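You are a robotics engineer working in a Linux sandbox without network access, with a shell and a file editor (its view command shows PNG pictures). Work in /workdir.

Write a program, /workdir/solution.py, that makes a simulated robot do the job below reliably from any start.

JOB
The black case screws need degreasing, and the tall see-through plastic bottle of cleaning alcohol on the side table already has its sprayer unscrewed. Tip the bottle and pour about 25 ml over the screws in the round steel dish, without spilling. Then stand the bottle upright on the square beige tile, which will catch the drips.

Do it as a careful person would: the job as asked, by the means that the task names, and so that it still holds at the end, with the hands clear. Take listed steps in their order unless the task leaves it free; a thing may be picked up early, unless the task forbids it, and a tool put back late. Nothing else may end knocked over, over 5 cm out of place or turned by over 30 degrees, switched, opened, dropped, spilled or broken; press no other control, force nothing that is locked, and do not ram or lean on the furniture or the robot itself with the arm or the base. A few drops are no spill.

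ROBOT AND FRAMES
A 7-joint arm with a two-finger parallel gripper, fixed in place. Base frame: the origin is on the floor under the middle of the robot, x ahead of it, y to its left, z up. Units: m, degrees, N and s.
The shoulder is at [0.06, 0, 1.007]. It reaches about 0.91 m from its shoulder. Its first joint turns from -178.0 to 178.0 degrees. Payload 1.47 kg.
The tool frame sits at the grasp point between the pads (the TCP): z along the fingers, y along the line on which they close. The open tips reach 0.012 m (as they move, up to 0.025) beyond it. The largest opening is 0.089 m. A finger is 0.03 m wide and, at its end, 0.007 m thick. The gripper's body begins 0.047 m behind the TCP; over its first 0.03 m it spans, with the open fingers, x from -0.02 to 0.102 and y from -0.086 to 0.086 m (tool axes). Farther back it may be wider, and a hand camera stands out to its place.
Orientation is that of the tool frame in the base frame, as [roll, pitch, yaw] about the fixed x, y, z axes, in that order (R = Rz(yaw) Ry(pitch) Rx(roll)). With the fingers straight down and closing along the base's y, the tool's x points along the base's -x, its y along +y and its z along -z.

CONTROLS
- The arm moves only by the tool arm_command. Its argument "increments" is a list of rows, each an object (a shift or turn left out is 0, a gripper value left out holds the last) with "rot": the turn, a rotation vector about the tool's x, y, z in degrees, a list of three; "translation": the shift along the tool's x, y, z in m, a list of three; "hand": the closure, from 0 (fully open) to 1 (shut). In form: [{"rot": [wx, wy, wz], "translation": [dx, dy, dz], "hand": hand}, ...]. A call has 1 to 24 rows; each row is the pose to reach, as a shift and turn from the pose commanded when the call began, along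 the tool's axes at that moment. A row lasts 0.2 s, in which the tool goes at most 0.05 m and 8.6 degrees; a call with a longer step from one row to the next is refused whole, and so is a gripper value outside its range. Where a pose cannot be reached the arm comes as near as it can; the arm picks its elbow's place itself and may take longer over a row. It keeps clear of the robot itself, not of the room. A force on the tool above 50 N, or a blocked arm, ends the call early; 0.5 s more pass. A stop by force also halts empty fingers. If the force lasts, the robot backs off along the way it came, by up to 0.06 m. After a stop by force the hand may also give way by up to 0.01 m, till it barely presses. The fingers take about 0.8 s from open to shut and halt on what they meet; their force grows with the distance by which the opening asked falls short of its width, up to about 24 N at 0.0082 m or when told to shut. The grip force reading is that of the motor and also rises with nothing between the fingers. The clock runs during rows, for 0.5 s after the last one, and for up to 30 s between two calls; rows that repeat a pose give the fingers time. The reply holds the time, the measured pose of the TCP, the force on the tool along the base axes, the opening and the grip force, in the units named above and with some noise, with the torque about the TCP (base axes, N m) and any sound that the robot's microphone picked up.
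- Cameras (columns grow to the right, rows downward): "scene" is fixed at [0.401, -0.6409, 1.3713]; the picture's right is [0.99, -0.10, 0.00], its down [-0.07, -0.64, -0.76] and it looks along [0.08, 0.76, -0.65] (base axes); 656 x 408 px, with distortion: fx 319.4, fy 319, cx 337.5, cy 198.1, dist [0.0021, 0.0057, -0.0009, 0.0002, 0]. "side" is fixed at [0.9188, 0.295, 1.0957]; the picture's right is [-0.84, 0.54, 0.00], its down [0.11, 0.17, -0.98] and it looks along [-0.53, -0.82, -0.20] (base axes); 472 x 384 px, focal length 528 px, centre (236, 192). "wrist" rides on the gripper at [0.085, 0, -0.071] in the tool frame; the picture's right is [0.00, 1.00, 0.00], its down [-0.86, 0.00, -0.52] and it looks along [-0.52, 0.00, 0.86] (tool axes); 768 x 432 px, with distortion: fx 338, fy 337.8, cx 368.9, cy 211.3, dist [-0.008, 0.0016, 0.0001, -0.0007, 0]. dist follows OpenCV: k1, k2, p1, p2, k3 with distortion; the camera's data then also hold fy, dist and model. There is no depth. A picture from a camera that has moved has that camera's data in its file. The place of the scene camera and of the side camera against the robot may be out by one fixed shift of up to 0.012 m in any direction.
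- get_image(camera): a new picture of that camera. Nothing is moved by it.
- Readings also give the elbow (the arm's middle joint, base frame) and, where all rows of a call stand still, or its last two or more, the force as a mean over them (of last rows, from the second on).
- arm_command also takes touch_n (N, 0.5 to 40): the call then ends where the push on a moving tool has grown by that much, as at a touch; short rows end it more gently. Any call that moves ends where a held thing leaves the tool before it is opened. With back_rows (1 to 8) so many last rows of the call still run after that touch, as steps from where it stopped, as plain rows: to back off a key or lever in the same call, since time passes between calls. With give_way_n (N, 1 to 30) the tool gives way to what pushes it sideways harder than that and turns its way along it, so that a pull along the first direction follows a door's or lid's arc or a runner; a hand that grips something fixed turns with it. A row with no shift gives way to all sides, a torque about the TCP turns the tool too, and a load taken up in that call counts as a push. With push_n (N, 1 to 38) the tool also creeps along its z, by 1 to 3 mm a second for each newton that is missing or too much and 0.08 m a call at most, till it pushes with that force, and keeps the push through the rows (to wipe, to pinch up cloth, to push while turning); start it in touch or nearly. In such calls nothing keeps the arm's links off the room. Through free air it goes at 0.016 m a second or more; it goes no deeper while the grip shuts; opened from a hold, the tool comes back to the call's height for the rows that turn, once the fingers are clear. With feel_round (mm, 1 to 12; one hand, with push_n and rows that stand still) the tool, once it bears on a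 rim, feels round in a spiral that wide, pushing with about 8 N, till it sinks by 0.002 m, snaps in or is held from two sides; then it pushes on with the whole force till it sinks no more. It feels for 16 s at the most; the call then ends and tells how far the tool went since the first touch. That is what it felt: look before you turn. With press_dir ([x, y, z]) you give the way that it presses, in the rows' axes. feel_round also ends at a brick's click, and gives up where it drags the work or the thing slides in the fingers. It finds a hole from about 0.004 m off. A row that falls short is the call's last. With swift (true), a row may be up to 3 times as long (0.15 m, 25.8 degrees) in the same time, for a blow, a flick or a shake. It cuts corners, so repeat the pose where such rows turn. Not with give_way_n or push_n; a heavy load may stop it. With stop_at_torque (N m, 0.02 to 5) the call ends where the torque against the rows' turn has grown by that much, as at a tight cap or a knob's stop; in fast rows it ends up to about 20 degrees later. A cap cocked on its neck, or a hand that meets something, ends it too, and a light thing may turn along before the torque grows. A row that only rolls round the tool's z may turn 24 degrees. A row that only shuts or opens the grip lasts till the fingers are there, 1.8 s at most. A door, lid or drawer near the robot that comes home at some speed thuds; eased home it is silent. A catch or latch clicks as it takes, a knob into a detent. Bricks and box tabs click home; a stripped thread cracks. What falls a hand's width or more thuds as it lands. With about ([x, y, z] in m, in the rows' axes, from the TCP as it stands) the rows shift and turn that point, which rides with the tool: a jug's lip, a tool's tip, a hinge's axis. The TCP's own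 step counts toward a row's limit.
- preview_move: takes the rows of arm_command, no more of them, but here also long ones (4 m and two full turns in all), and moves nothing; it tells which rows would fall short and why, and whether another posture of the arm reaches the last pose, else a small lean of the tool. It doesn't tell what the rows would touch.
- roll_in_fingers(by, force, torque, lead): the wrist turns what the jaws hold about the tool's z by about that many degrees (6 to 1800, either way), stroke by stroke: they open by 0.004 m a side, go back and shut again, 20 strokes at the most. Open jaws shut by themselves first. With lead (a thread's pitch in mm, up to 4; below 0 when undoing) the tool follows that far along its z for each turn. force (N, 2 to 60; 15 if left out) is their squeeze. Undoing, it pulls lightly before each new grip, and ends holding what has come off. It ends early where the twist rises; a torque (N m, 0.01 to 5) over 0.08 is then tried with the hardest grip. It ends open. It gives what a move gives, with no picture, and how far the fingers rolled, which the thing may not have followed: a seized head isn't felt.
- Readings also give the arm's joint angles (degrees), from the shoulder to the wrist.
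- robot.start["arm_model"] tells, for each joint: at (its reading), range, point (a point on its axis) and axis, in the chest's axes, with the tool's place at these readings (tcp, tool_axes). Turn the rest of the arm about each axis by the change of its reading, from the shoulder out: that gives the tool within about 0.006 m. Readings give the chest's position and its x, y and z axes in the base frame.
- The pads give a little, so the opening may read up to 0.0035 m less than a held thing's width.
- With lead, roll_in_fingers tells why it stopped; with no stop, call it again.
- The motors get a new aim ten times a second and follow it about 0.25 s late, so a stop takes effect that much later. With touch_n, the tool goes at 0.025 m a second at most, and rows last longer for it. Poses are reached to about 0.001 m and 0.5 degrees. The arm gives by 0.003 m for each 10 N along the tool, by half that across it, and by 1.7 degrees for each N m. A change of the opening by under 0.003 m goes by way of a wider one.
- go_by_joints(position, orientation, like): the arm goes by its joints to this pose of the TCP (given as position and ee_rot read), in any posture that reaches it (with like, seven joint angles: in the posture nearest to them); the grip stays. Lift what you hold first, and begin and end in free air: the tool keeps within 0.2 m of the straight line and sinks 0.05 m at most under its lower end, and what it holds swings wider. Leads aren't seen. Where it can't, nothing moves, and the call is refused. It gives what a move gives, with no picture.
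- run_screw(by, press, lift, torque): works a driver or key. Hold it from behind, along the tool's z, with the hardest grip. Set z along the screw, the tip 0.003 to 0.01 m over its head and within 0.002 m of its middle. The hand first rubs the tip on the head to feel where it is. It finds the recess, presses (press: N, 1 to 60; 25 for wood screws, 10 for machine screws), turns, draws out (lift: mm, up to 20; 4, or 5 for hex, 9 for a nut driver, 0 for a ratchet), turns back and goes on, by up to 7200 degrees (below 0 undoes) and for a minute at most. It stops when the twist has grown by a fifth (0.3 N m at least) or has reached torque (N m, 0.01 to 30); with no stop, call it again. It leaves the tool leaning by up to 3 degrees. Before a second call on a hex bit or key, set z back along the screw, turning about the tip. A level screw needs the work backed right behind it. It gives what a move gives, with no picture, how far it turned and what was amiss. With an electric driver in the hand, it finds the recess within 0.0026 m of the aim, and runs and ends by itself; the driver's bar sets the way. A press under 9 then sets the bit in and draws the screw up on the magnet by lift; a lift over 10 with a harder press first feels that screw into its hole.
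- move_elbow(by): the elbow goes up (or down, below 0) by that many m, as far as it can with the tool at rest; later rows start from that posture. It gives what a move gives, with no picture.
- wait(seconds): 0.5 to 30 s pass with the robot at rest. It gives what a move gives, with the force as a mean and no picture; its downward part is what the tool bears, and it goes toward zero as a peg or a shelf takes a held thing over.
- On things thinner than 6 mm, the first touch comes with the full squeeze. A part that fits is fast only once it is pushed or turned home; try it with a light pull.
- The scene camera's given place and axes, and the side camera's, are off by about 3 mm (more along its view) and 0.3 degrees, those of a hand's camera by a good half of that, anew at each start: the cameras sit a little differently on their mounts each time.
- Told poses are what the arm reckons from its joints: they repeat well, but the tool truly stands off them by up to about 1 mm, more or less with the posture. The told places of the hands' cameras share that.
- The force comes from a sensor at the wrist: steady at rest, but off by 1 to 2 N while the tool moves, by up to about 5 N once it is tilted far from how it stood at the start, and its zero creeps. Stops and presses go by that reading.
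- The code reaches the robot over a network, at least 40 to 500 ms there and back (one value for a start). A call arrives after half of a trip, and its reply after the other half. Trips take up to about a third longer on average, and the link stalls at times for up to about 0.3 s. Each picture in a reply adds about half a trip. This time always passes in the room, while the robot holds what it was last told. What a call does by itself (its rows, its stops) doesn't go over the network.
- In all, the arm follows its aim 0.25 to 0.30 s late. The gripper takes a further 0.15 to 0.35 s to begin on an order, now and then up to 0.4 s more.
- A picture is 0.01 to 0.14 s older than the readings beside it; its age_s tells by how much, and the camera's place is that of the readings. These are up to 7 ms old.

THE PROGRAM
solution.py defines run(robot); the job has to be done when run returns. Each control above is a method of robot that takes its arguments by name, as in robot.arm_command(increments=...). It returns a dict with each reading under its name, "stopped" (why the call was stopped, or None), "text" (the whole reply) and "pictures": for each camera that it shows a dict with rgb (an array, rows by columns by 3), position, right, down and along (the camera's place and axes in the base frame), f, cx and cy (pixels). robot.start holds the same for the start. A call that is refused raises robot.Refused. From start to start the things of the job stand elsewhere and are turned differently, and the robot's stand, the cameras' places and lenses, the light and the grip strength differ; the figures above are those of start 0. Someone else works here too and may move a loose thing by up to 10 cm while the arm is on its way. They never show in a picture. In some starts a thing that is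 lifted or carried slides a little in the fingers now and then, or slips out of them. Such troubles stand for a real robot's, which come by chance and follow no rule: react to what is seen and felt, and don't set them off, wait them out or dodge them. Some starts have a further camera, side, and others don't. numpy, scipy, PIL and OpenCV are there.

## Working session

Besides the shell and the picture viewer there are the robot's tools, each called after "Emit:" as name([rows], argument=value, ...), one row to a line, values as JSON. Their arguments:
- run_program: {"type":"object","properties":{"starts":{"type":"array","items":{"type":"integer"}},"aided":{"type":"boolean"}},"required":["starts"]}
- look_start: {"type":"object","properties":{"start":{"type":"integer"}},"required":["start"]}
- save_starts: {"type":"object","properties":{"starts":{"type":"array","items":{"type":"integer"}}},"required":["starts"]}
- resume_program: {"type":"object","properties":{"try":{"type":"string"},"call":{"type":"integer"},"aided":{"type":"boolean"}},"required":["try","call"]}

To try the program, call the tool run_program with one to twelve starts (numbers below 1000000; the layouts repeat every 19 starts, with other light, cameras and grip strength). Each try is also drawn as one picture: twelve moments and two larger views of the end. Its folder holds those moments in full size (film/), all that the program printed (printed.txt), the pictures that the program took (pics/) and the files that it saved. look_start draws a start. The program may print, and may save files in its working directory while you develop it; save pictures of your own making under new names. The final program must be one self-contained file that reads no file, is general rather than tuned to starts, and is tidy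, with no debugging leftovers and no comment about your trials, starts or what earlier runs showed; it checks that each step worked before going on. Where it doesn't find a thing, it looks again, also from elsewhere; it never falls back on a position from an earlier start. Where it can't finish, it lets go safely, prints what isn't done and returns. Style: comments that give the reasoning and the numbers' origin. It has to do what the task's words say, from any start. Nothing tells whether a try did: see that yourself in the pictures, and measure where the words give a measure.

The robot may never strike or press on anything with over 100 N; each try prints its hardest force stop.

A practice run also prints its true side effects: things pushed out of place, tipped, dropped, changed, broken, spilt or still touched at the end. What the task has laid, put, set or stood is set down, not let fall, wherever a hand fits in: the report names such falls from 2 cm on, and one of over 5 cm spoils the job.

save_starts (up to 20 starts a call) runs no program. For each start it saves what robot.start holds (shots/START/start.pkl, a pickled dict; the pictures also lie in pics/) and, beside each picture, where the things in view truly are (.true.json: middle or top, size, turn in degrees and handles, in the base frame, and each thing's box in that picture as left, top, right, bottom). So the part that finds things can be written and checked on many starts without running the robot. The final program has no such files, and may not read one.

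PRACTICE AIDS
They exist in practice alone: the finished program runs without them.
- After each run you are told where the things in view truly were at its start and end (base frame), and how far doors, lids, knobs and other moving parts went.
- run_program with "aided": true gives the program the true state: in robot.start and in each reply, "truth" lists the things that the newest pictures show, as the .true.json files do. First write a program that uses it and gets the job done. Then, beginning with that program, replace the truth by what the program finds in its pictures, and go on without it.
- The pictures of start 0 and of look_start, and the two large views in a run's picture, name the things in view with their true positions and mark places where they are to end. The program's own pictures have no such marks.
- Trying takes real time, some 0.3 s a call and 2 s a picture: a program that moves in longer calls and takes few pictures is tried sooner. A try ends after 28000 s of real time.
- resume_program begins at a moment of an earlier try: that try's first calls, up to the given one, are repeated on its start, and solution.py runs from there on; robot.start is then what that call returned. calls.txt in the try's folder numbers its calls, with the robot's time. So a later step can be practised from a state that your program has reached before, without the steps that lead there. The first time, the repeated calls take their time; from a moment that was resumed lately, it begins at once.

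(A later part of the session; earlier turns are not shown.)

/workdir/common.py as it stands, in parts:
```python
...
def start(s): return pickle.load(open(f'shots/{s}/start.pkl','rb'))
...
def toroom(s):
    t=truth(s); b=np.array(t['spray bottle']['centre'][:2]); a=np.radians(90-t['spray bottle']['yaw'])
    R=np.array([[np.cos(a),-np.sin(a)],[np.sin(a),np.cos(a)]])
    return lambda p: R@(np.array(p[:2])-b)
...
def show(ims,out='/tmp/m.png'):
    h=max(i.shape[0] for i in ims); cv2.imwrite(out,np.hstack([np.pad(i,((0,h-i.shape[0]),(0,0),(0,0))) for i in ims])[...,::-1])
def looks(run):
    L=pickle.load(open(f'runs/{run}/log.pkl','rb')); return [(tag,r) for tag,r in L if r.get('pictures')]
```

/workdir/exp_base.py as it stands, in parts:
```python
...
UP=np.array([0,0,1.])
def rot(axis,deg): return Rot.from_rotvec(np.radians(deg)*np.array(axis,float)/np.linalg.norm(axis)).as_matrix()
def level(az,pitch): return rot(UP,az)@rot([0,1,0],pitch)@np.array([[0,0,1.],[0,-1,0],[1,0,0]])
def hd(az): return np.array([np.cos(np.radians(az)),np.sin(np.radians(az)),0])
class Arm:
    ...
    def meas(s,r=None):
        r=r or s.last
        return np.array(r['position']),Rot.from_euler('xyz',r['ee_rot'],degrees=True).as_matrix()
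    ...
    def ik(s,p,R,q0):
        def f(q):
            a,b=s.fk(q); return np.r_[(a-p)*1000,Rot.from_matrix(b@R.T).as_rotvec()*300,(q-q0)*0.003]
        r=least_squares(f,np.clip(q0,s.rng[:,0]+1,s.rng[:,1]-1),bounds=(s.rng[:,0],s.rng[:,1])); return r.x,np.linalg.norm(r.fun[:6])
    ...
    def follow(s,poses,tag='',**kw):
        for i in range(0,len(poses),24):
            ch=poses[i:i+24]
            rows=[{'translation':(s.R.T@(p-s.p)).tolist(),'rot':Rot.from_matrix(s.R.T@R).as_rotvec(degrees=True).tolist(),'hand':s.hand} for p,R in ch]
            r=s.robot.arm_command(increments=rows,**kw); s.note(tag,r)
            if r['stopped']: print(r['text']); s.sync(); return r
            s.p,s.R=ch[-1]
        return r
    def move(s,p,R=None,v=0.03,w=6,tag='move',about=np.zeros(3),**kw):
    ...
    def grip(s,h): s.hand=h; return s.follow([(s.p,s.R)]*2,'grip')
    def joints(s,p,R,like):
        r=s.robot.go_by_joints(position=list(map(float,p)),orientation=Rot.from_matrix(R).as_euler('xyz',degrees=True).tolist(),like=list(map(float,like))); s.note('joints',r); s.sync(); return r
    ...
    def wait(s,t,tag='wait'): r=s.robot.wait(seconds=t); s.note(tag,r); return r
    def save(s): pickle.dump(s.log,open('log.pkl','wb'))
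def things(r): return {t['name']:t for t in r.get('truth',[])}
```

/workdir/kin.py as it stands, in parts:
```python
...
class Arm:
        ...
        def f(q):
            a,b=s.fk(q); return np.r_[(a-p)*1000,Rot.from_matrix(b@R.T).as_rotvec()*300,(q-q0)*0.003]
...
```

View /tmp/m.png

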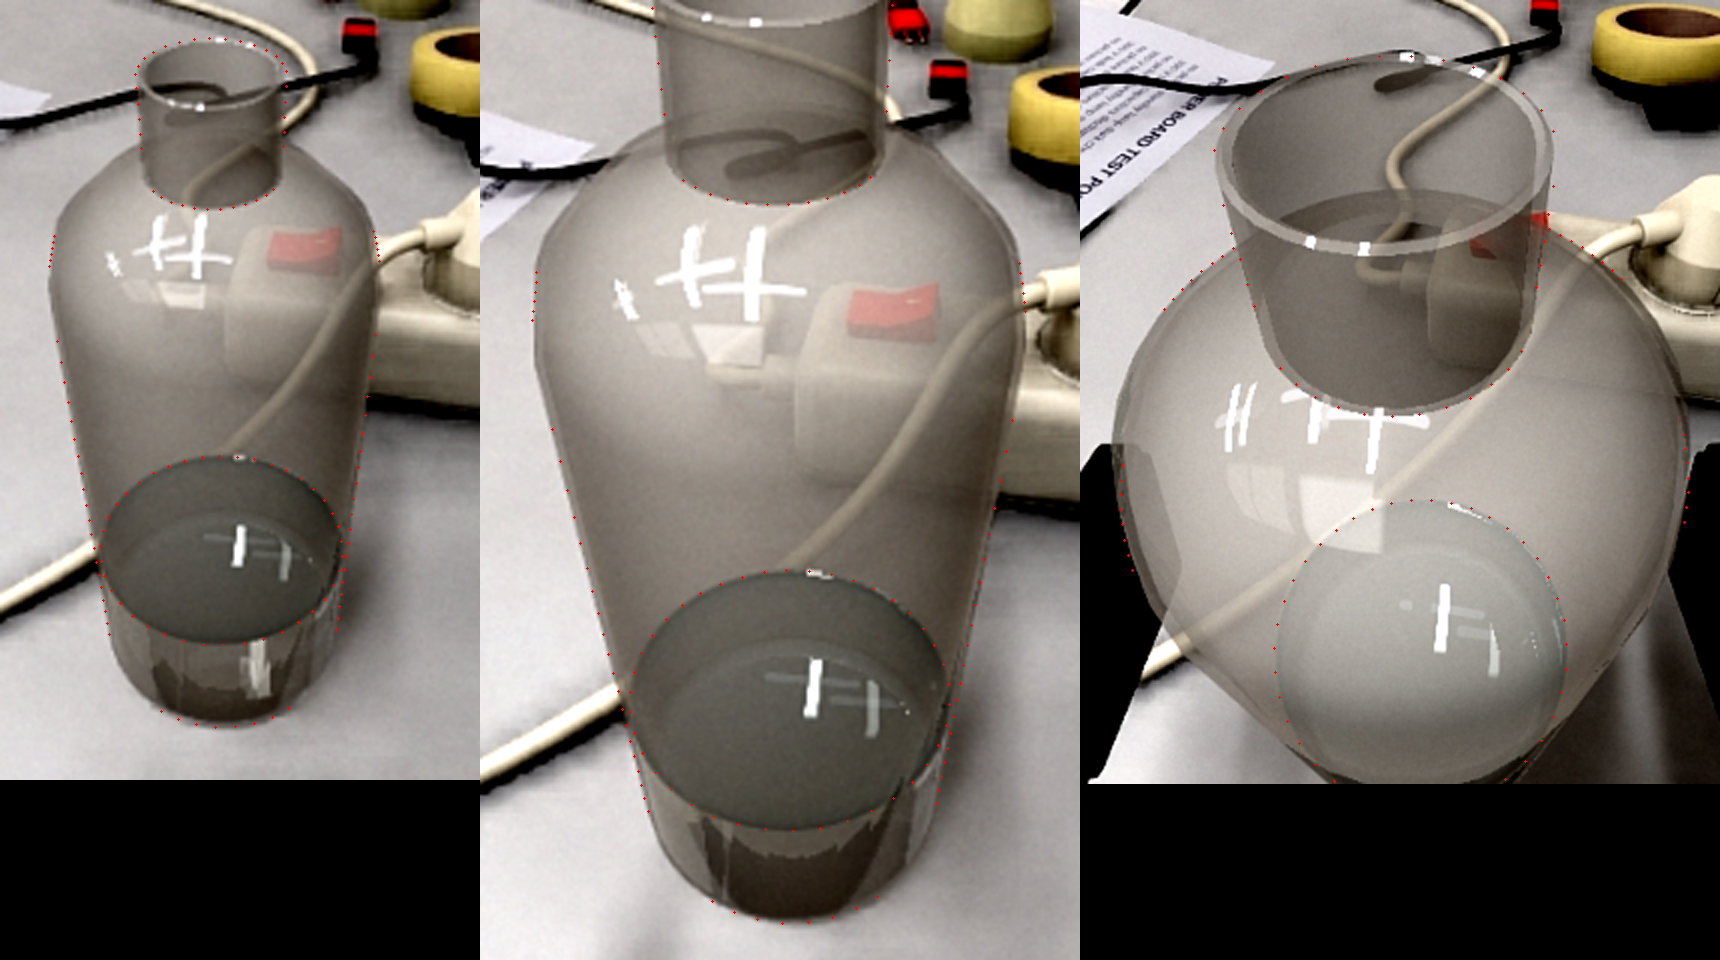

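```bash
cd /workdir; cat > exp3.py <<'E'
def run(robot):
    A=Arm(robot)
    try: go(A,robot)
    finally: A.save()
def go(A,robot):
    sh=np.array([.06,0,0]); K={}
    rs=np.random.default_rng(int(abs(robot.start['position'][0])*1e4))
    def upd(r,tag):
        for n,t in things(r).items():
            if n in('spray bottle','screw dish','ceramic tile'):
                c=np.array(t['centre'])
                if n in K and np.linalg.norm(c-K[n])>0.004 and not(n=='spray bottle' and A.hand): print('## MOVED',tag,n,K[n],c)
                K[n]=c
                if n=='spray bottle' and A.hand:
                    p,R=A.meas(); print('## inhand',tag,(R.T@(c-p)*1000).round(1),t['tilt'],A.last['gripper_width'])
    def look(tag,cam='wrist'): r=A.look(cam,tag); upd(r,tag); return r
    azof=lambda p: np.degrees(np.arctan2(p[1],p[0]-.06))
    upd(robot.start,'start')
    a0=azof(A.p); r0=np.hypot(A.p[0]-.06,A.p[1]); z0=A.p[2]; n=int(abs(a0)/5)+4
    A.follow([(sh+(r0+(.42-r0)*f)*hd(a0*(1-f))+(z0+(1.13-z0)*f)*UP,A.R) for f in np.arange(1,n+1)/n],'arc')
    p=sh+0.45*hd(0)+1.12*UP; R=level(-25,30)
    q,e=A.ik(p,R,np.array([0,0,0,130,0,-10,0.])); A.joints(p,R,q); look('front')
    azt=azof(K['ceramic tile'])
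    p=sh+0.45*hd(azt)+1.10*UP; R=level(azt-10,30)
    q,e=A.ik(p,R,np.array([azt,0,0,130,0,-10,0.])); A.joints(p,R,q); look('survey')
    b=K['spray bottle']; az=azof(b); u=hd(az); b0=np.r_[b[:2],0]
    A.move(b0-0.19*u+1.0*UP,level(az,25)); look('far')
    for back,z,tag in((.13,.93,'mid'),(.075,.88,'near'),(.003,.875,'at')):
        b=K['spray bottle']; az=azof(b); u=hd(az); b0=np.r_[b[:2],0]
        A.move(b0-back*u+z*UP,level(az,20),v=0.02); look(tag)
    A.grip(1); look('gripped'); R0=A.R.copy(); m=R0.T@(b0+0.95*UP-A.p); bx=A.meas()[1].T@UP; pg=A.p.copy()
    home=A.p+0.05*UP; A.move(home,v=0.01); A.wait(2); look('level')
    def pose(th):
        d=K['screw dish']; f=min(1,th/70); f=f*f*(3-2*f)
        yaw=(azof(d)-az)-50; dirn=hd(az-58+yaw); Ry=rot(UP,yaw*(f-1)); a=np.cross(UP,dirn)
        R=Ry@rot(a,th)@rot(UP,yaw)@R0
        lip=np.r_[d[:2],0.845]-0.012*dirn
        lip[2]=max(0.845,0.83+0.17*np.cos(np.radians(th))+0.02*np.sin(np.radians(th)))
        mouth=lip-0.0125*(Ry@rot(a,th)@dirn)
        p=mouth-R@m; p[:2]=home[:2]+f*(p[:2]-home[:2]); return p,R
    tilt=lambda: np.degrees(np.arccos((A.meas()[1]@bx)[2]))
    th=rs.uniform(92,93.6)
    for k in range(2):
        A.follow([pose(x) for x in np.linspace(0,70,25)[1:]],'tilt'); look('t70')
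        A.follow([pose(x) for x in np.linspace(70,87,13)[1:]],'tilt'); look('t87')
        A.follow([pose(x) for x in np.linspace(87,th,9)[1:]],'tilt'); look('pour'); t1=tilt()
        A.wait(3); look('pour'); A.wait(3); look('pour'); print('## POUR',th,t1,tilt())
        A.follow([pose(x) for x in np.linspace(th,70,13)[1:]],'back'); A.wait(1); look('t70b')
        A.follow([pose(x) for x in np.linspace(70,0,25)[1:]],'back'); A.wait(2); look('level')
        if k==0: A.wait(3); look('level')
        th+=rs.uniform(.4,1.2)
    t=K['ceramic tile']; azt=azof(t); Rt=rot(UP,azt-az)@R0; ut=hd(azt); t0=np.r_[t[:2],0]
    A.move(t0-0.10*ut+0.09*hd(azt-90)+0.95*UP,Rt,v=0.02,w=3); look('tile')
    t=K['ceramic tile']; t0=np.r_[t[:2],0]
    A.move(t0-0.003*ut+0.895*UP,v=0.02); look('above')
    A.move(t0-0.003*ut+0.875*UP,v=0.004,touch_n=2.5,tag='## down'); A.grip(0); look('released')
    A.move(A.p-0.07*ut+0.005*UP,v=0.015); A.move(t0-0.12*ut+0.96*UP,level(azt,25)); look('end')
E
cat exp_base.py exp3.py > solution.py
```

```text
(no output)
```

Emit:
run_program(starts=[4,7,10], aided=true)

```text
start 4: the program ran to its end; ended at 118 s after 63 calls; force stops 0; side effects: none; picture: runs/004_start4/film.png
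truly, at the start (base frame, m): spray bottle middle [0.13, -0.88, 0.865], turned 90.0 degrees; screw dish middle [0.091, -0.691, 0.793], turned 68.0 degrees; ceramic tile middle [0.27, -0.75, 0.784], turned 90.0 degrees; black mains lead middle [-0.038, -0.699, 0.787]; back cover screw middle [0.078, -0.686, 0.79], turned 68.0 degrees; back cover screw middle [0.097, -0.678, 0.79], turned 68.0 degrees
truly, at the end (base frame, m): spray bottle middle [0.273, -0.762, 0.873], turned 106.0 degrees; screw dish middle [0.091, -0.691, 0.793], turned 68.0 degrees; ceramic tile middle [0.27, -0.75, 0.784], turned 90.0 degrees; black plug middle [-0.001, -0.78, 0.801], turned -90.0 degrees; black mains lead middle [-0.038, -0.699, 0.787]; travel adaptor middle [-0.001, -0.829, 0.807], turned -90.0 degrees; appliance connector middle [-0.085, -0.75, 0.785], turned 90.0 degrees; wire reel middle [-0.014, -0.897, 0.806], turned 100.0 degrees; power strip switch middle [0.117, -1.007, 0.826], turned to -12.0 degrees (shut -12.0, open 12.0); television plug middle [0.058, -1.003, 0.838], turned 86.0 degrees
truly, parts that move: spray head slides from 0 (shut) to 5 (open) mm: -0 at the start, -0 to -0 on the way, -0 at the end; power strip switch turns from -12 (shut) to 12 (open) degrees: -12 at the start, -12 to -12 on the way, -12 at the end; pliers handle turns from 0 (shut) to 14 (open) degrees: -0 at the start, -0 to -0 on the way, -0 at the end
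ait t 95.1 [0.1762, -0.7124, 0.8954] [-125.9, -8.6, -178.7] F [-0.2, -0.4, -2.7] M [-0.08, 0.07, 0.02] w 0.0647 17.7 [-42.0, 48.5, -36.6, 89.8, 105.3, -4.0, 10.8]  []
## inhand t70b [-14.5  -0.6   8.1] 67 0.0647
back t 101.2 [0.129, -0.8775, 0.9277] [-178.8, -70.3, -86.7] F [-0.5, -0.2, -2.9] M [-0.18, -0.04, 0.08] w 0.0647 18.1 [-85.4, 70.8, 10.7, 48.6, 33.5, -12.3, -40.8]  []
wait t 104.0 [0.129, -0.8776, 0.9273] [-180.0, -70.0, -85.5] F [-0.2, -0.4, -3.1] M [-0.19, -0.02, 0.04] w 0.0647 18.4 [-84.8, 70.7, 9.3, 48.6, 34.0, -11.8, -40.4]  []
## inhand level [-16.    0.3   9.4] 7 0.0647
move t 107.4 [0.1567, -0.6788, 0.9519] [179.5, -70.2, -73.9] F [-0.5, -0.3, -3.0] M [-0.17, -0.06, 0.1] w 0.0647 18.7 [-126.5, 44.5, 53.9, 120.2, 8.0, -39.9, -41.2]  []
## inhand tile [-16.7   0.5   9.4] 7 0.0647
move t 110.2 [0.2688, -0.7489, 0.8963] [179.4, -70.2, -73.8] F [-0.4, -0.4, -2.7] M [-0.12, -0.05, 0.09] w 0.0647 18.3 [-98.3, 60.0, 42.2, 91.6, 18.9, -39.2, -48.9]  []
## inhand above [-16.1  -0.4   9.3] 7 0.0647
## down t 112.0 [0.2698, -0.7486, 0.8946] [179.6, -70.2, -73.9] F [-0.2, -0.3, -1.1] M [-0.16, -0.06, 0.07] w 0.0647 18.2 [-98.1, 60.1, 41.9, 91.6, 18.6, -39.2, -48.5] stopped in row 3: the force on the tool changed by as much as was asked; the commanded pose now lies on the row's line, as far along as the tool got []
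t: 112.0
position: [0.2698, -0.7486, 0.8946]
ee_rot: [179.6, -70.2, -73.9]
wrist_force: [-0.2, -0.3, -1.1]
moment: [-0.16, -0.06, 0.07]
gripper_width: 0.0647
gripper_force: 18.2
joint angles: [-98.1, 60.1, 41.9, 91.6, 18.6, -39.2, -48.5]
elbow: [0.056, -0.276, 1.1188]
joints allow a turn about the tool's z of: [320.0, -320.0]
chest position: [-0.0, -0.0, 1.0071]
chest axes: [[1.0, 0.0, 0.0], [0.0, 1.0, 0.0], [0.0, 0.0, 1.0]]
stopped in row 3: the force on the tool changed by as much as was asked; the commanded pose now lies on the row's line, as far along as the tool got
grip t 113.8 [0.2698, -0.7486, 0.8946] [179.5, -70.2, -73.9] F [-0.5, 0.0, -1.5] M [-0.22, -0.07, 0.09] w 0.0888 0.1 [-98.1, 60.1, 41.9, 91.6, 18.6, -39.2, -48.5]  []
## MOVED released spray bottle [ 0.27  -0.752  0.878] [ 0.273 -0.762  0.873]
move t 116.2 [0.251, -0.681, 0.9001] [179.6, -70.2, -74.0] F [-0.2, -0.4, -1.4] M [-0.18, -0.06, 0.06] w 0.0888 0.0 [-107.0, 53.1, 46.9, 111.5, 15.4, -48.6, -44.6]  []
move t 117.7 [0.2377, -0.634, 0.9597] [179.6, -65.1, -74.3] F [-0.3, -0.2, -1.4] M [-0.18, -0.06, 0.07] w 0.0888 0.1 [-112.3, 33.6, 50.8, 124.0, 27.3, -40.0, -42.3]  []

start 7: the program ran to its end; ended at 106 s after 62 calls; force stops 0; side effects: none; picture: runs/004_start7/film.png
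truly, at the start (base frame, m): spray bottle middle [0.502, -0.46, 0.865], turned 135.0 degrees; screw dish middle [0.43, -0.392, 0.793], turned 46.0 degrees; ceramic tile middle [0.509, -0.269, 0.784], turned 135.0 degrees; black mains lead middle [0.255, -0.451, 0.787]; black plug middle [0.339, -0.481, 0.801], turned -45.0 degrees; appliance connector middle [0.258, -0.52, 0.785], turned 135.0 degrees; travel adaptor middle [0.374, -0.516, 0.807], turned -45.0 degrees; wire reel middle [0.412, -0.574, 0.806], turned 145.0 degrees; back cover screw middle [0.42, -0.402, 0.79], turned 46.0 degrees; back cover screw middle [0.42, -0.382, 0.79], turned 46.0 degrees; back cover screw middle [0.44, -0.402, 0.79], turned 46.0 degrees; back cover screw middle [0.44, -0.382, 0.79], turned 46.0 degrees; television plug middle [0.538, -0.598, 0.838], turned 131.0 degrees; power strip middle [0.508, -0.624, 0.801], turned 131.0 degrees
truly, at the end (base frame, m): spray bottle middle [0.509, -0.27, 0.873], turned 149.0 degrees; screw dish middle [0.43, -0.392, 0.793], turned 46.0 degrees; ceramic tile middle [0.509, -0.269, 0.784], turned 135.0 degrees; black plug middle [0.339, -0.481, 0.801], turned -45.0 degrees; black mains lead middle [0.255, -0.451, 0.787]; travel adaptor middle [0.374, -0.516, 0.807], turned -45.0 degrees; appliance connector middle [0.258, -0.52, 0.785], turned 135.0 degrees; wire reel middle [0.412, -0.574, 0.806], turned 145.0 degrees; power strip switch middle [0.583, -0.559, 0.826], turned to -12.0 degrees (shut -12.0, open 12.0); television plug middle [0.538, -0.598, 0.838], turned 131.0 degrees
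truly, parts that move: power strip switch turns from -12 (shut) to 12 (open) degrees: -12 at the start, -12 to -12 on the way, -12 at the end; pliers handle turns from 0 (shut) to 14 (open) degrees: -0 at the start, -0 to -0 on the way, -0 at the end
, 134.7, 51.4, -39.9, 48.7]  []
wait t 85.3 [0.5068, -0.3531, 0.8941] [-126.5, -8.7, -137.9] F [1.1, -1.2, -1.8] M [0.04, 0.13, -0.03] w 0.0648 27.4 [-42.3, 21.6, 21.2, 134.7, 51.4, -40.0, 48.7]  []
## inhand t70b [-8.2 -0.1  6.6] 70 0.0648
back t 91.0 [0.4996, -0.4584, 0.9242] [-179.5, -69.8, -46.9] F [0.8, -1.0, -1.9] M [0.01, 0.0, 0.02] w 0.0648 28.0 [-51.7, 29.9, 6.8, 130.9, 2.1, -50.5, -4.2]  []
wait t 93.6 [0.4995, -0.4584, 0.9241] [-179.3, -69.8, -47.1] F [0.9, -1.0, -1.8] M [0.01, 0.02, 0.01] w 0.0648 27.9 [-51.8, 29.8, 6.8, 131.0, 2.1, -50.5, -4.1]  []
## inhand level [-8.2  0.   6.9] 0 0.0648
move t 96.7 [0.3763, -0.2947, 0.9502] [-179.9, -69.7, -31.4] F [0.8, -0.7, -2.1] M [-0.01, -0.04, 0.03] w 0.0648 27.6 [-65.7, 4.0, 5.3, 169.3, -30.5, -63.8, 3.3]  []
## inhand tile [-8.5 -0.3  6.3] 0 0.0648
move t 99.1 [0.5065, -0.2678, 0.8947] [-179.8, -69.8, -31.5] F [0.8, -0.5, -2.0] M [-0.02, -0.04, 0.01] w 0.0648 27.6 [-47.8, 26.9, 18.5, 152.4, 3.2, -68.1, -8.8]  []
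## inhand above [-7.9 -0.8  6.7] 0 0.0648
## down t 101.1 [0.5069, -0.2686, 0.8829] [-179.9, -69.8, -31.3] F [0.4, -0.2, 0.0] M [-0.03, -0.02, 0.02] w 0.0648 27.4 [-47.3, 29.9, 17.8, 151.4, 2.7, -70.0, -9.3] stopped in row 6: the force on the tool changed by as much as was asked; the commanded pose now lies on the row's line, as far along as the tool got []
t: 101.1
position: [0.5069, -0.2686, 0.8829]
ee_rot: [-179.9, -69.8, -31.3]
wrist_force: [0.4, -0.2, 0.0]
moment: [-0.03, -0.02, 0.02]
gripper_width: 0.0648
gripper_force: 27.4
joint angles: [-47.3, 29.9, 17.8, 151.4, 2.7, -70.0, -9.3]
elbow: [0.1999, -0.1281, 1.2361]
joints allow a turn about the tool's z of: [290.0, -290.0]
chest position: [-0.0001, 0.0, 1.0072]
chest axes: [[1.0, 0.0, 0.0], [0.0, 1.0, 0.0], [0.0, 0.0, 1.0]]
stopped in row 6: the force on the tool changed by as much as was asked; the commanded pose now lies on the row's line, as far along as the tool got
grip t 102.8 [0.5059, -0.2684, 0.8829] [-179.9, -69.8, -31.3] F [0.8, -0.5, -0.6] M [-0.02, -0.05, 0.02] w 0.0887 0.3 [-47.3, 29.8, 17.8, 151.6, 2.7, -70.1, -9.3]  []
## MOVED released spray bottle [ 0.51  -0.269  0.885] [ 0.509 -0.27   0.873]
move t 104.7 [0.4462, -0.2325, 0.8875] [-179.9, -69.7, -31.3] F [1.0, -0.5, -0.8] M [-0.03, -0.05, 0.0] w 0.0887 0.1 [-47.8, 25.6, 17.6, 164.4, 2.1, -78.7, -7.6]  []
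move t 106.0 [0.4045, -0.2066, 0.9595] [179.6, -65.3, -30.6] F [0.9, -0.4, -0.5] M [-0.01, -0.01, 0.0] w 0.0887 0.0 [-50.3, -14.2, 17.2, 178.5, -5.3, -50.5, 5.9]  []

start 10: the program ran to its end; ended at 101 s after 62 calls; force stops 0; side effects: none; picture: runs/004_start10/film.png
truly, at the start (base frame, m): spray bottle middle [0.608, -0.424, 0.865], turned 135.0 degrees; screw dish middle [0.512, -0.344, 0.793], turned 79.0 degrees; ceramic tile middle [0.615, -0.233, 0.784], turned 135.0 degrees; back cover screw middle [0.515, -0.33, 0.79], turned 79.0 degrees
truly, at the end (base frame, m): spray bottle middle [0.612, -0.236, 0.873], turned 158.0 degrees; screw dish middle [0.512, -0.344, 0.793], turned 79.0 degrees; ceramic tile middle [0.615, -0.233, 0.784], turned 135.0 degrees; back cover screw middle [0.509, -0.357, 0.79], turned 79.0 degrees; black plug middle [0.445, -0.446, 0.801], turned -45.0 degrees; black mains lead middle [0.361, -0.416, 0.787]; travel adaptor middle [0.48, -0.481, 0.807], turned -45.0 degrees; appliance connector middle [0.364, -0.484, 0.785], turned 135.0 degrees; wire reel middle [0.518, -0.538, 0.806], turned 145.0 degrees; power strip switch middle [0.689, -0.523, 0.826], turned to -12.0 degrees (shut -12.0, open 12.0); television plug middle [0.644, -0.563, 0.838], turned 131.0 degrees; power strip middle [0.614, -0.589, 0.801], turned 131.0 degrees
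truly, parts that move: power strip switch turns from -12 (shut) to 12 (open) degrees: -12 at the start, -12 to -12 on the way, -12 at the end; pliers handle turns from 0 (shut) to 14 (open) degrees: -0 at the start, -0 to -0 on the way, -0 at the end
] F [0.1, -0.4, -1.4] M [0.01, 0.12, 0.02] w 0.0651 25.5 [-34.9, 25.4, 22.6, 128.0, 53.2, -38.5, 43.7]  []
wait t 81.2 [0.5822, -0.2916, 0.894] [-126.5, -8.5, -128.2] F [0.0, -0.2, -1.6] M [-0.02, 0.1, 0.02] w 0.0651 26.1 [-34.9, 25.5, 22.6, 128.0, 53.2, -38.5, 43.7]  []
## inhand t70b [-29.    0.3  17.7] 64 0.0651
back t 86.8 [0.6053, -0.4211, 0.9243] [-179.5, -69.9, -38.3] F [-0.1, -0.1, -1.4] M [0.04, 0.05, 0.02] w 0.0651 25.9 [-45.8, 36.3, 10.7, 118.7, 4.0, -44.7, -8.4]  []
wait t 89.4 [0.6053, -0.4209, 0.9244] [-179.5, -69.9, -38.4] F [-0.1, -0.2, -1.4] M [0.04, 0.05, 0.03] w 0.0651 26.3 [-45.8, 36.3, 10.7, 118.7, 4.0, -44.7, -8.4]  []
## inhand level [-29.9  -0.2  18.4] 12 0.0651
move t 92.2 [0.4878, -0.2764, 0.95] [-179.8, -69.9, -22.9] F [-0.1, -0.2, -1.5] M [0.03, 0.04, 0.04] w 0.0648 25.7 [-56.7, 12.5, 13.1, 155.7, -22.4, -57.6, 2.2]  []
## inhand tile [-33.8  -0.5  18.1] 11 0.0648
move t 94.6 [0.6131, -0.236, 0.9093] [178.6, -70.9, -21.8] F [-4.4, -4.4, 18.3] M [-0.05, 0.28, 0.13] w 0.0648 25.5 [-40.2, 31.6, 19.9, 137.0, 4.2, -58.4, -12.3]  []
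## inhand above [-34.6   0.1  10.9] 0 0.0648
## down t 95.8 [0.6144, -0.2358, 0.9092] [178.8, -71.3, -22.0] F [-0.1, -0.2, 0.4] M [0.04, -0.07, 0.06] w 0.0648 25.3 [-39.9, 31.9, 19.7, 136.8, 4.0, -58.9, -12.1] stopped in row 2: the force on the tool changed by as much as was asked; the commanded pose now lies on the row's line, as far along as the tool got []
t: 95.8
position: [0.6144, -0.2358, 0.9092]
ee_rot: [178.8, -71.3, -22.0]
wrist_force: [-0.1, -0.2, 0.4]
moment: [0.04, -0.07, 0.06]
gripper_width: 0.0648
gripper_force: 25.3
joint angles: [-39.9, 31.9, 19.7, 136.8, 4.0, -58.9, -12.1]
elbow: [0.2223, -0.113, 1.2299]
joints allow a turn about the tool's z of: [300.0, -300.0]
chest position: [-0.0001, 0.0, 1.0071]
chest axes: [[1.0, 0.0, 0.0], [0.0, 1.0, 0.0], [0.0, 0.0, 1.0]]
stopped in row 2: the force on the tool changed by as much as was asked; the commanded pose now lies on the row's line, as far along as the tool got
grip t 97.7 [0.6144, -0.2358, 0.9088] [178.7, -71.1, -21.9] F [-0.2, -0.5, 0.2] M [0.04, 0.01, 0.08] w 0.0889 0.0 [-39.9, 31.8, 19.7, 136.8, 4.1, -58.6, -12.2]  []
move t 99.5 [0.5491, -0.2093, 0.9144] [178.7, -71.1, -21.9] F [-0.3, -0.3, 0.1] M [0.02, -0.01, 0.07] w 0.0889 0.0 [-41.4, 24.5, 19.9, 151.2, 3.0, -65.7, -9.3]  []
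move t 100.8 [0.5039, -0.186, 0.9597] [179.9, -64.8, -22.7] F [0.0, 0.0, 0.2] M [0.03, 0.03, 0.04] w 0.0889 0.1 [-44.3, -0.4, 21.5, 163.2, -0.1, -47.6, 0.2]  []
```

```bash
cd /workdir; cat > slips.py <<'E'
import sys
from kin import *
np.set_printoptions(precision=1,suppress=True,linewidth=200)
for run in sys.argv[1:]:
    s=int(run.split('start')[1]); f=toroom(s%19); L=pickle.load(open(f'runs/{run}/log.pkl','rb')); last=None; out=[]; prev=None; ex=9
    for tag,r in L:
        if 'position' in r: last=r; ex=min(ex,f(r['elbow'])[0]) if r['t']>8 and f(r['elbow'])[1]<.62 else ex
        if r.get('pictures') and last['gripper_width']<.08:
            t=[t for t in r['truth'] if t['name']=='spray bottle']
            if not t: continue
            R=Rot.from_euler('xyz',last['ee_rot'],degrees=True).as_matrix(); c=R.T@(np.array(t[0]['centre'])-last['position'])*1000
            if prev is None or np.linalg.norm(c-prev)>2.5: out.append(f"{tag}@{last['t']:.0f} {c} tilt{t[0]['tilt']} w{last['gripper_width']}"); prev=c
    print(run,'elbow x',round(ex,2),' | '.join(out))
E
python3 slips.py 004_start4 004_start7 004_start10; grep -h 'POUR\|MOVED' runs/004_*/printed.txt;  grep -h 'inhand' runs/004_start10/printed.txt | tr '\n' ';' | sed 's/## inhand//g'; echo; grep -h '^tilt\|^back\|^joints t' runs/004_start4/printed.txt | sed 's/F.*M.* w//' | head -8
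```

```text
004_start4 elbow x -0.1 gripped@25 [-11.    0.2   6. ] tilt0 w0.0657 | level@65 [-14.8   0.2   7.7] tilt3 w0.0647 | tile@107 [-16.7   0.5   9.4] tilt7 w0.0647
004_start7 elbow x -0.03 gripped@21 [-8.2  0.4  6.4] tilt0 w0.0648
004_start10 elbow x -0.11 gripped@17 [-7.9 -0.5  6.7] tilt0 w0.0661 | t70@28 [-28.4   0.6  18.6] tilt64 w0.0661 | tile@92 [-33.8  -0.5  18.1] tilt11 w0.0648 | above@95 [-34.6   0.1  10.9] tilt0 w0.0648
## POUR 92.00142395424167 92.06354033023065 92.06354033023065
## POUR 93.1289277347134 93.13431293270712 93.13431293270712
## POUR 93.20029287142401 93.87385898303364 93.77841184042458
## POUR 94.35536290588001 94.85718745861155 94.85718745861155
## MOVED released spray bottle [ 0.27  -0.752  0.878] [ 0.273 -0.762  0.873]
## POUR 93.2882553253771 93.1424993177348 93.1424993177348
## POUR 93.95258255275343 93.6113412946847 93.6113412946847
## MOVED released spray bottle [ 0.51  -0.269  0.885] [ 0.509 -0.27   0.873]
 gripped [-7.9 -0.5  6.7] 0 0.0661; level [-7.4  0.1  6.8] 0 0.0661; t70 [-28.4   0.6  18.6] 64 0.0661; t87 [-28.3   1.3  19.1] 81 0.0661; pour [-28.1   0.4  19. ] 86 0.0661; pour [-28.    0.4  18.9] 86 0.0661; pour [-28.    0.4  18.9] 86 0.0661; t70b [-28.    0.8  19. ] 64 0.0661; level [-29.1   0.   17.6] 12 0.0651; level [-29.1   0.   17.6] 12 0.0651; t70 [-29.3   0.8  18.5] 63 0.0651; t87 [-29.1   0.7  17.8] 80 0.0651; pour [-29.8   0.3  17.8] 87 0.0651; pour [-29.6   0.7  17.7] 87 0.0651; pour [-29.6   0.7  17.7] 87 0.0651; t70b [-29.    0.3  17.7] 64 0.0651; level [-29.9  -0.2  18.4] 12 0.0651; tile [-33.8  -0.5  18.1] 11 0.0648; above [-34.6   0.1  10.9] 0 0.0648;
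joints t 10.0 [0.5101, 0.0003, 1.1197] [179.9, -60.1, -24.9]  0.0888 0.1 [-35.0, -46.2, 37.2, 151.6, -5.5, 12.5, 36.4]  []
joints t 12.5 [0.18, -0.4335, 1.1001] [-179.8, -59.7, -84.4]  0.0888 0.0 [-92.6, -38.9, 19.8, 157.9, 0.8, 0.4, 13.5]  []
tilt t 36.0 [0.1755, -0.713, 0.896] [-125.9, -8.9, -178.7]  0.0657 19.8 [-38.2, 50.6, -42.2, 91.1, 103.3, -0.8, 16.2]  []
tilt t 39.7 [0.1767, -0.7127, 0.8702] [-120.9, 7.5, -178.5]  0.0653 19.3 [-33.9, 55.4, -53.4, 94.1, 140.3, 17.7, -1.2]  []
tilt t 42.4 [0.1753, -0.7131, 0.8646] [-119.0, 13.6, -178.2]  0.0653 19.1 [-34.2, 55.3, -54.1, 96.5, 146.9, 23.6, -2.8]  []
back t 54.5 [0.1762, -0.7126, 0.8957] [-125.9, -8.7, -178.5]  0.0653 18.4 [-38.2, 50.5, -42.2, 91.1, 104.0, -0.6, 15.5]  []
back t 62.4 [0.1292, -0.8779, 0.9278] [-179.8, -70.2, -85.8]  0.0647 18.8 [-83.4, 71.8, 9.4, 44.5, 48.1, -10.6, -54.2]  []
tilt t 75.2 [0.1764, -0.7127, 0.8961] [-125.9, -8.8, -178.5]  0.0647 18.1 [-42.2, 48.4, -36.3, 89.8, 104.5, -4.2, 11.2]  []
```

```bash
cd /workdir; python3 - <<'E'
from kin import *
np.set_printoptions(precision=1,suppress=True,linewidth=200)
L=pickle.load(open('runs/004_start4/log.pkl','rb'))
for tag,r in L:
    if 'position' in r and r['gripper_width']<.08:
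        t=[t for t in r['truth'] if t['name']=='spray bottle']
        R=Rot.from_euler('xyz',r['ee_rot'],degrees=True).as_matrix(); c=R.T@(np.array(t[0]['centre'])-r['position'])*1000
        print(tag,r['t'],c,t[0]['tilt'],r['gripper_width'],end='; ')
E
python3 - <<'E'
import sys; sys.path.insert(0,'/workdir')
import os; os.chdir('/workdir')
from common import *
o=[]
for run,idx in (('004_start10',[6,7,9,13,23,24]),('004_start4',[6,7,9,11,13,22])):
    L=looks(run); print([L[i][0] for i in idx])
    o+=[cv2.resize(L[i][1]['pictures']['wrist']['rgb'],(512,288)) for i in idx]
show([np.vstack([np.hstack(o[i:i+3]) for i in range(0,12,3)])])
E
```

```text
grip 24.9 [-11.    0.2   6. ] 0 0.0657; move 27.2 [-11.   -0.    6.2] 0 0.0657; wait 30.0 [-10.9  -0.3   6.1] 0 0.0657; tilt 36.0 [-11.   -0.4   6.2] 70 0.0657; tilt 39.7 [-10.9  -1.1   7. ] 86 0.0653; tilt 42.4 [-11.3  -1.    6.6] 92 0.0653; wait 46.5 [-11.2  -0.4   7.1] 92 0.0653; wait 50.6 [-11.2  -0.4   7.1] 92 0.0653; back 54.5 [-10.4   0.1   7. ] 69 0.0653; wait 56.3 [-10.4  -0.7   6.5] 69 0.0653; back 62.4 [-14.2   0.4   7.3] 3 0.0647; wait 65.1 [-14.8   0.2   7.7] 3 0.0647; wait 69.2 [-14.8   0.2   7.6] 3 0.0647; tilt 75.2 [-14.2  -0.7   7.7] 69 0.0647; tilt 78.8 [-14.4   0.1   8.5] 84 0.0647; tilt 81.5 [-14.5  -0.1   8.7] 92 0.0647; wait 85.6 [-14.2  -0.2   8.6] 92 0.0647; wait 89.7 [-14.1  -0.2   8.6] 92 0.0647; back 93.3 [-13.8  -0.2   8.4] 68 0.0647; wait 95.1 [-14.5  -0.6   8.1] 67 0.0647; back 101.2 [-16.4   0.4   9.6] 7 0.0647; wait 104.0 [-16.    0.3   9.4] 7 0.0647; move 107.4 [-16.7   0.5   9.4] 7 0.0647; move 110.2 [-17.   -0.4   9.7] 7 0.0647; ## down 112.0 [-16.4   0.7   9.4] 7 0.0647; ['gripped', 'level', 't87', 't70b', 'tile', 'above']
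['gripped', 'level', 't87', 'pour', 't70b', 'level']
```

View /tmp/m.png

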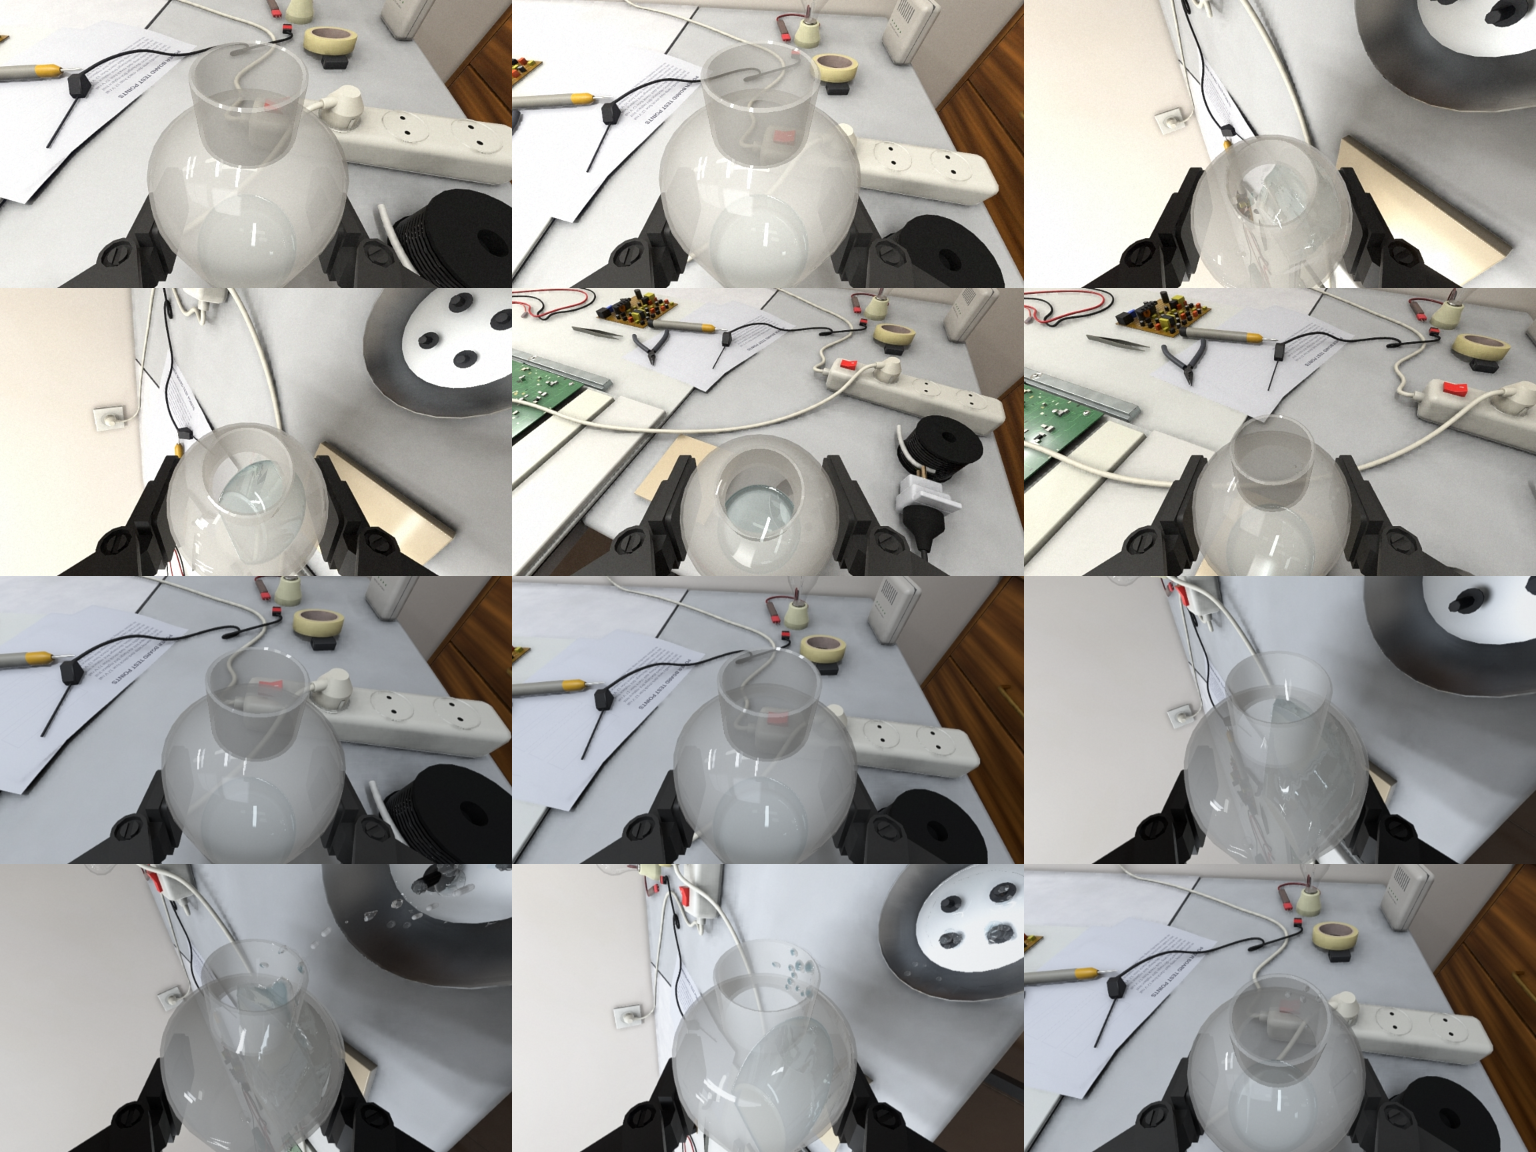

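```bash
cd /workdir; cat >> exp_base.py <<'E'
_out=open('notes.txt','w')
def print(*a): _out.write(' '.join(map(str,a))+'\n'); _out.flush()
E
sed -i "s/A.move(t0-0.003\*ut+0.895\*UP,v=0.02); look('above')/A.move(t0-0.003*ut+0.925*UP,v=0.02); look('above')/" exp3.py
cat exp_base.py exp3.py > solution.py
```

```text
(no output)
```

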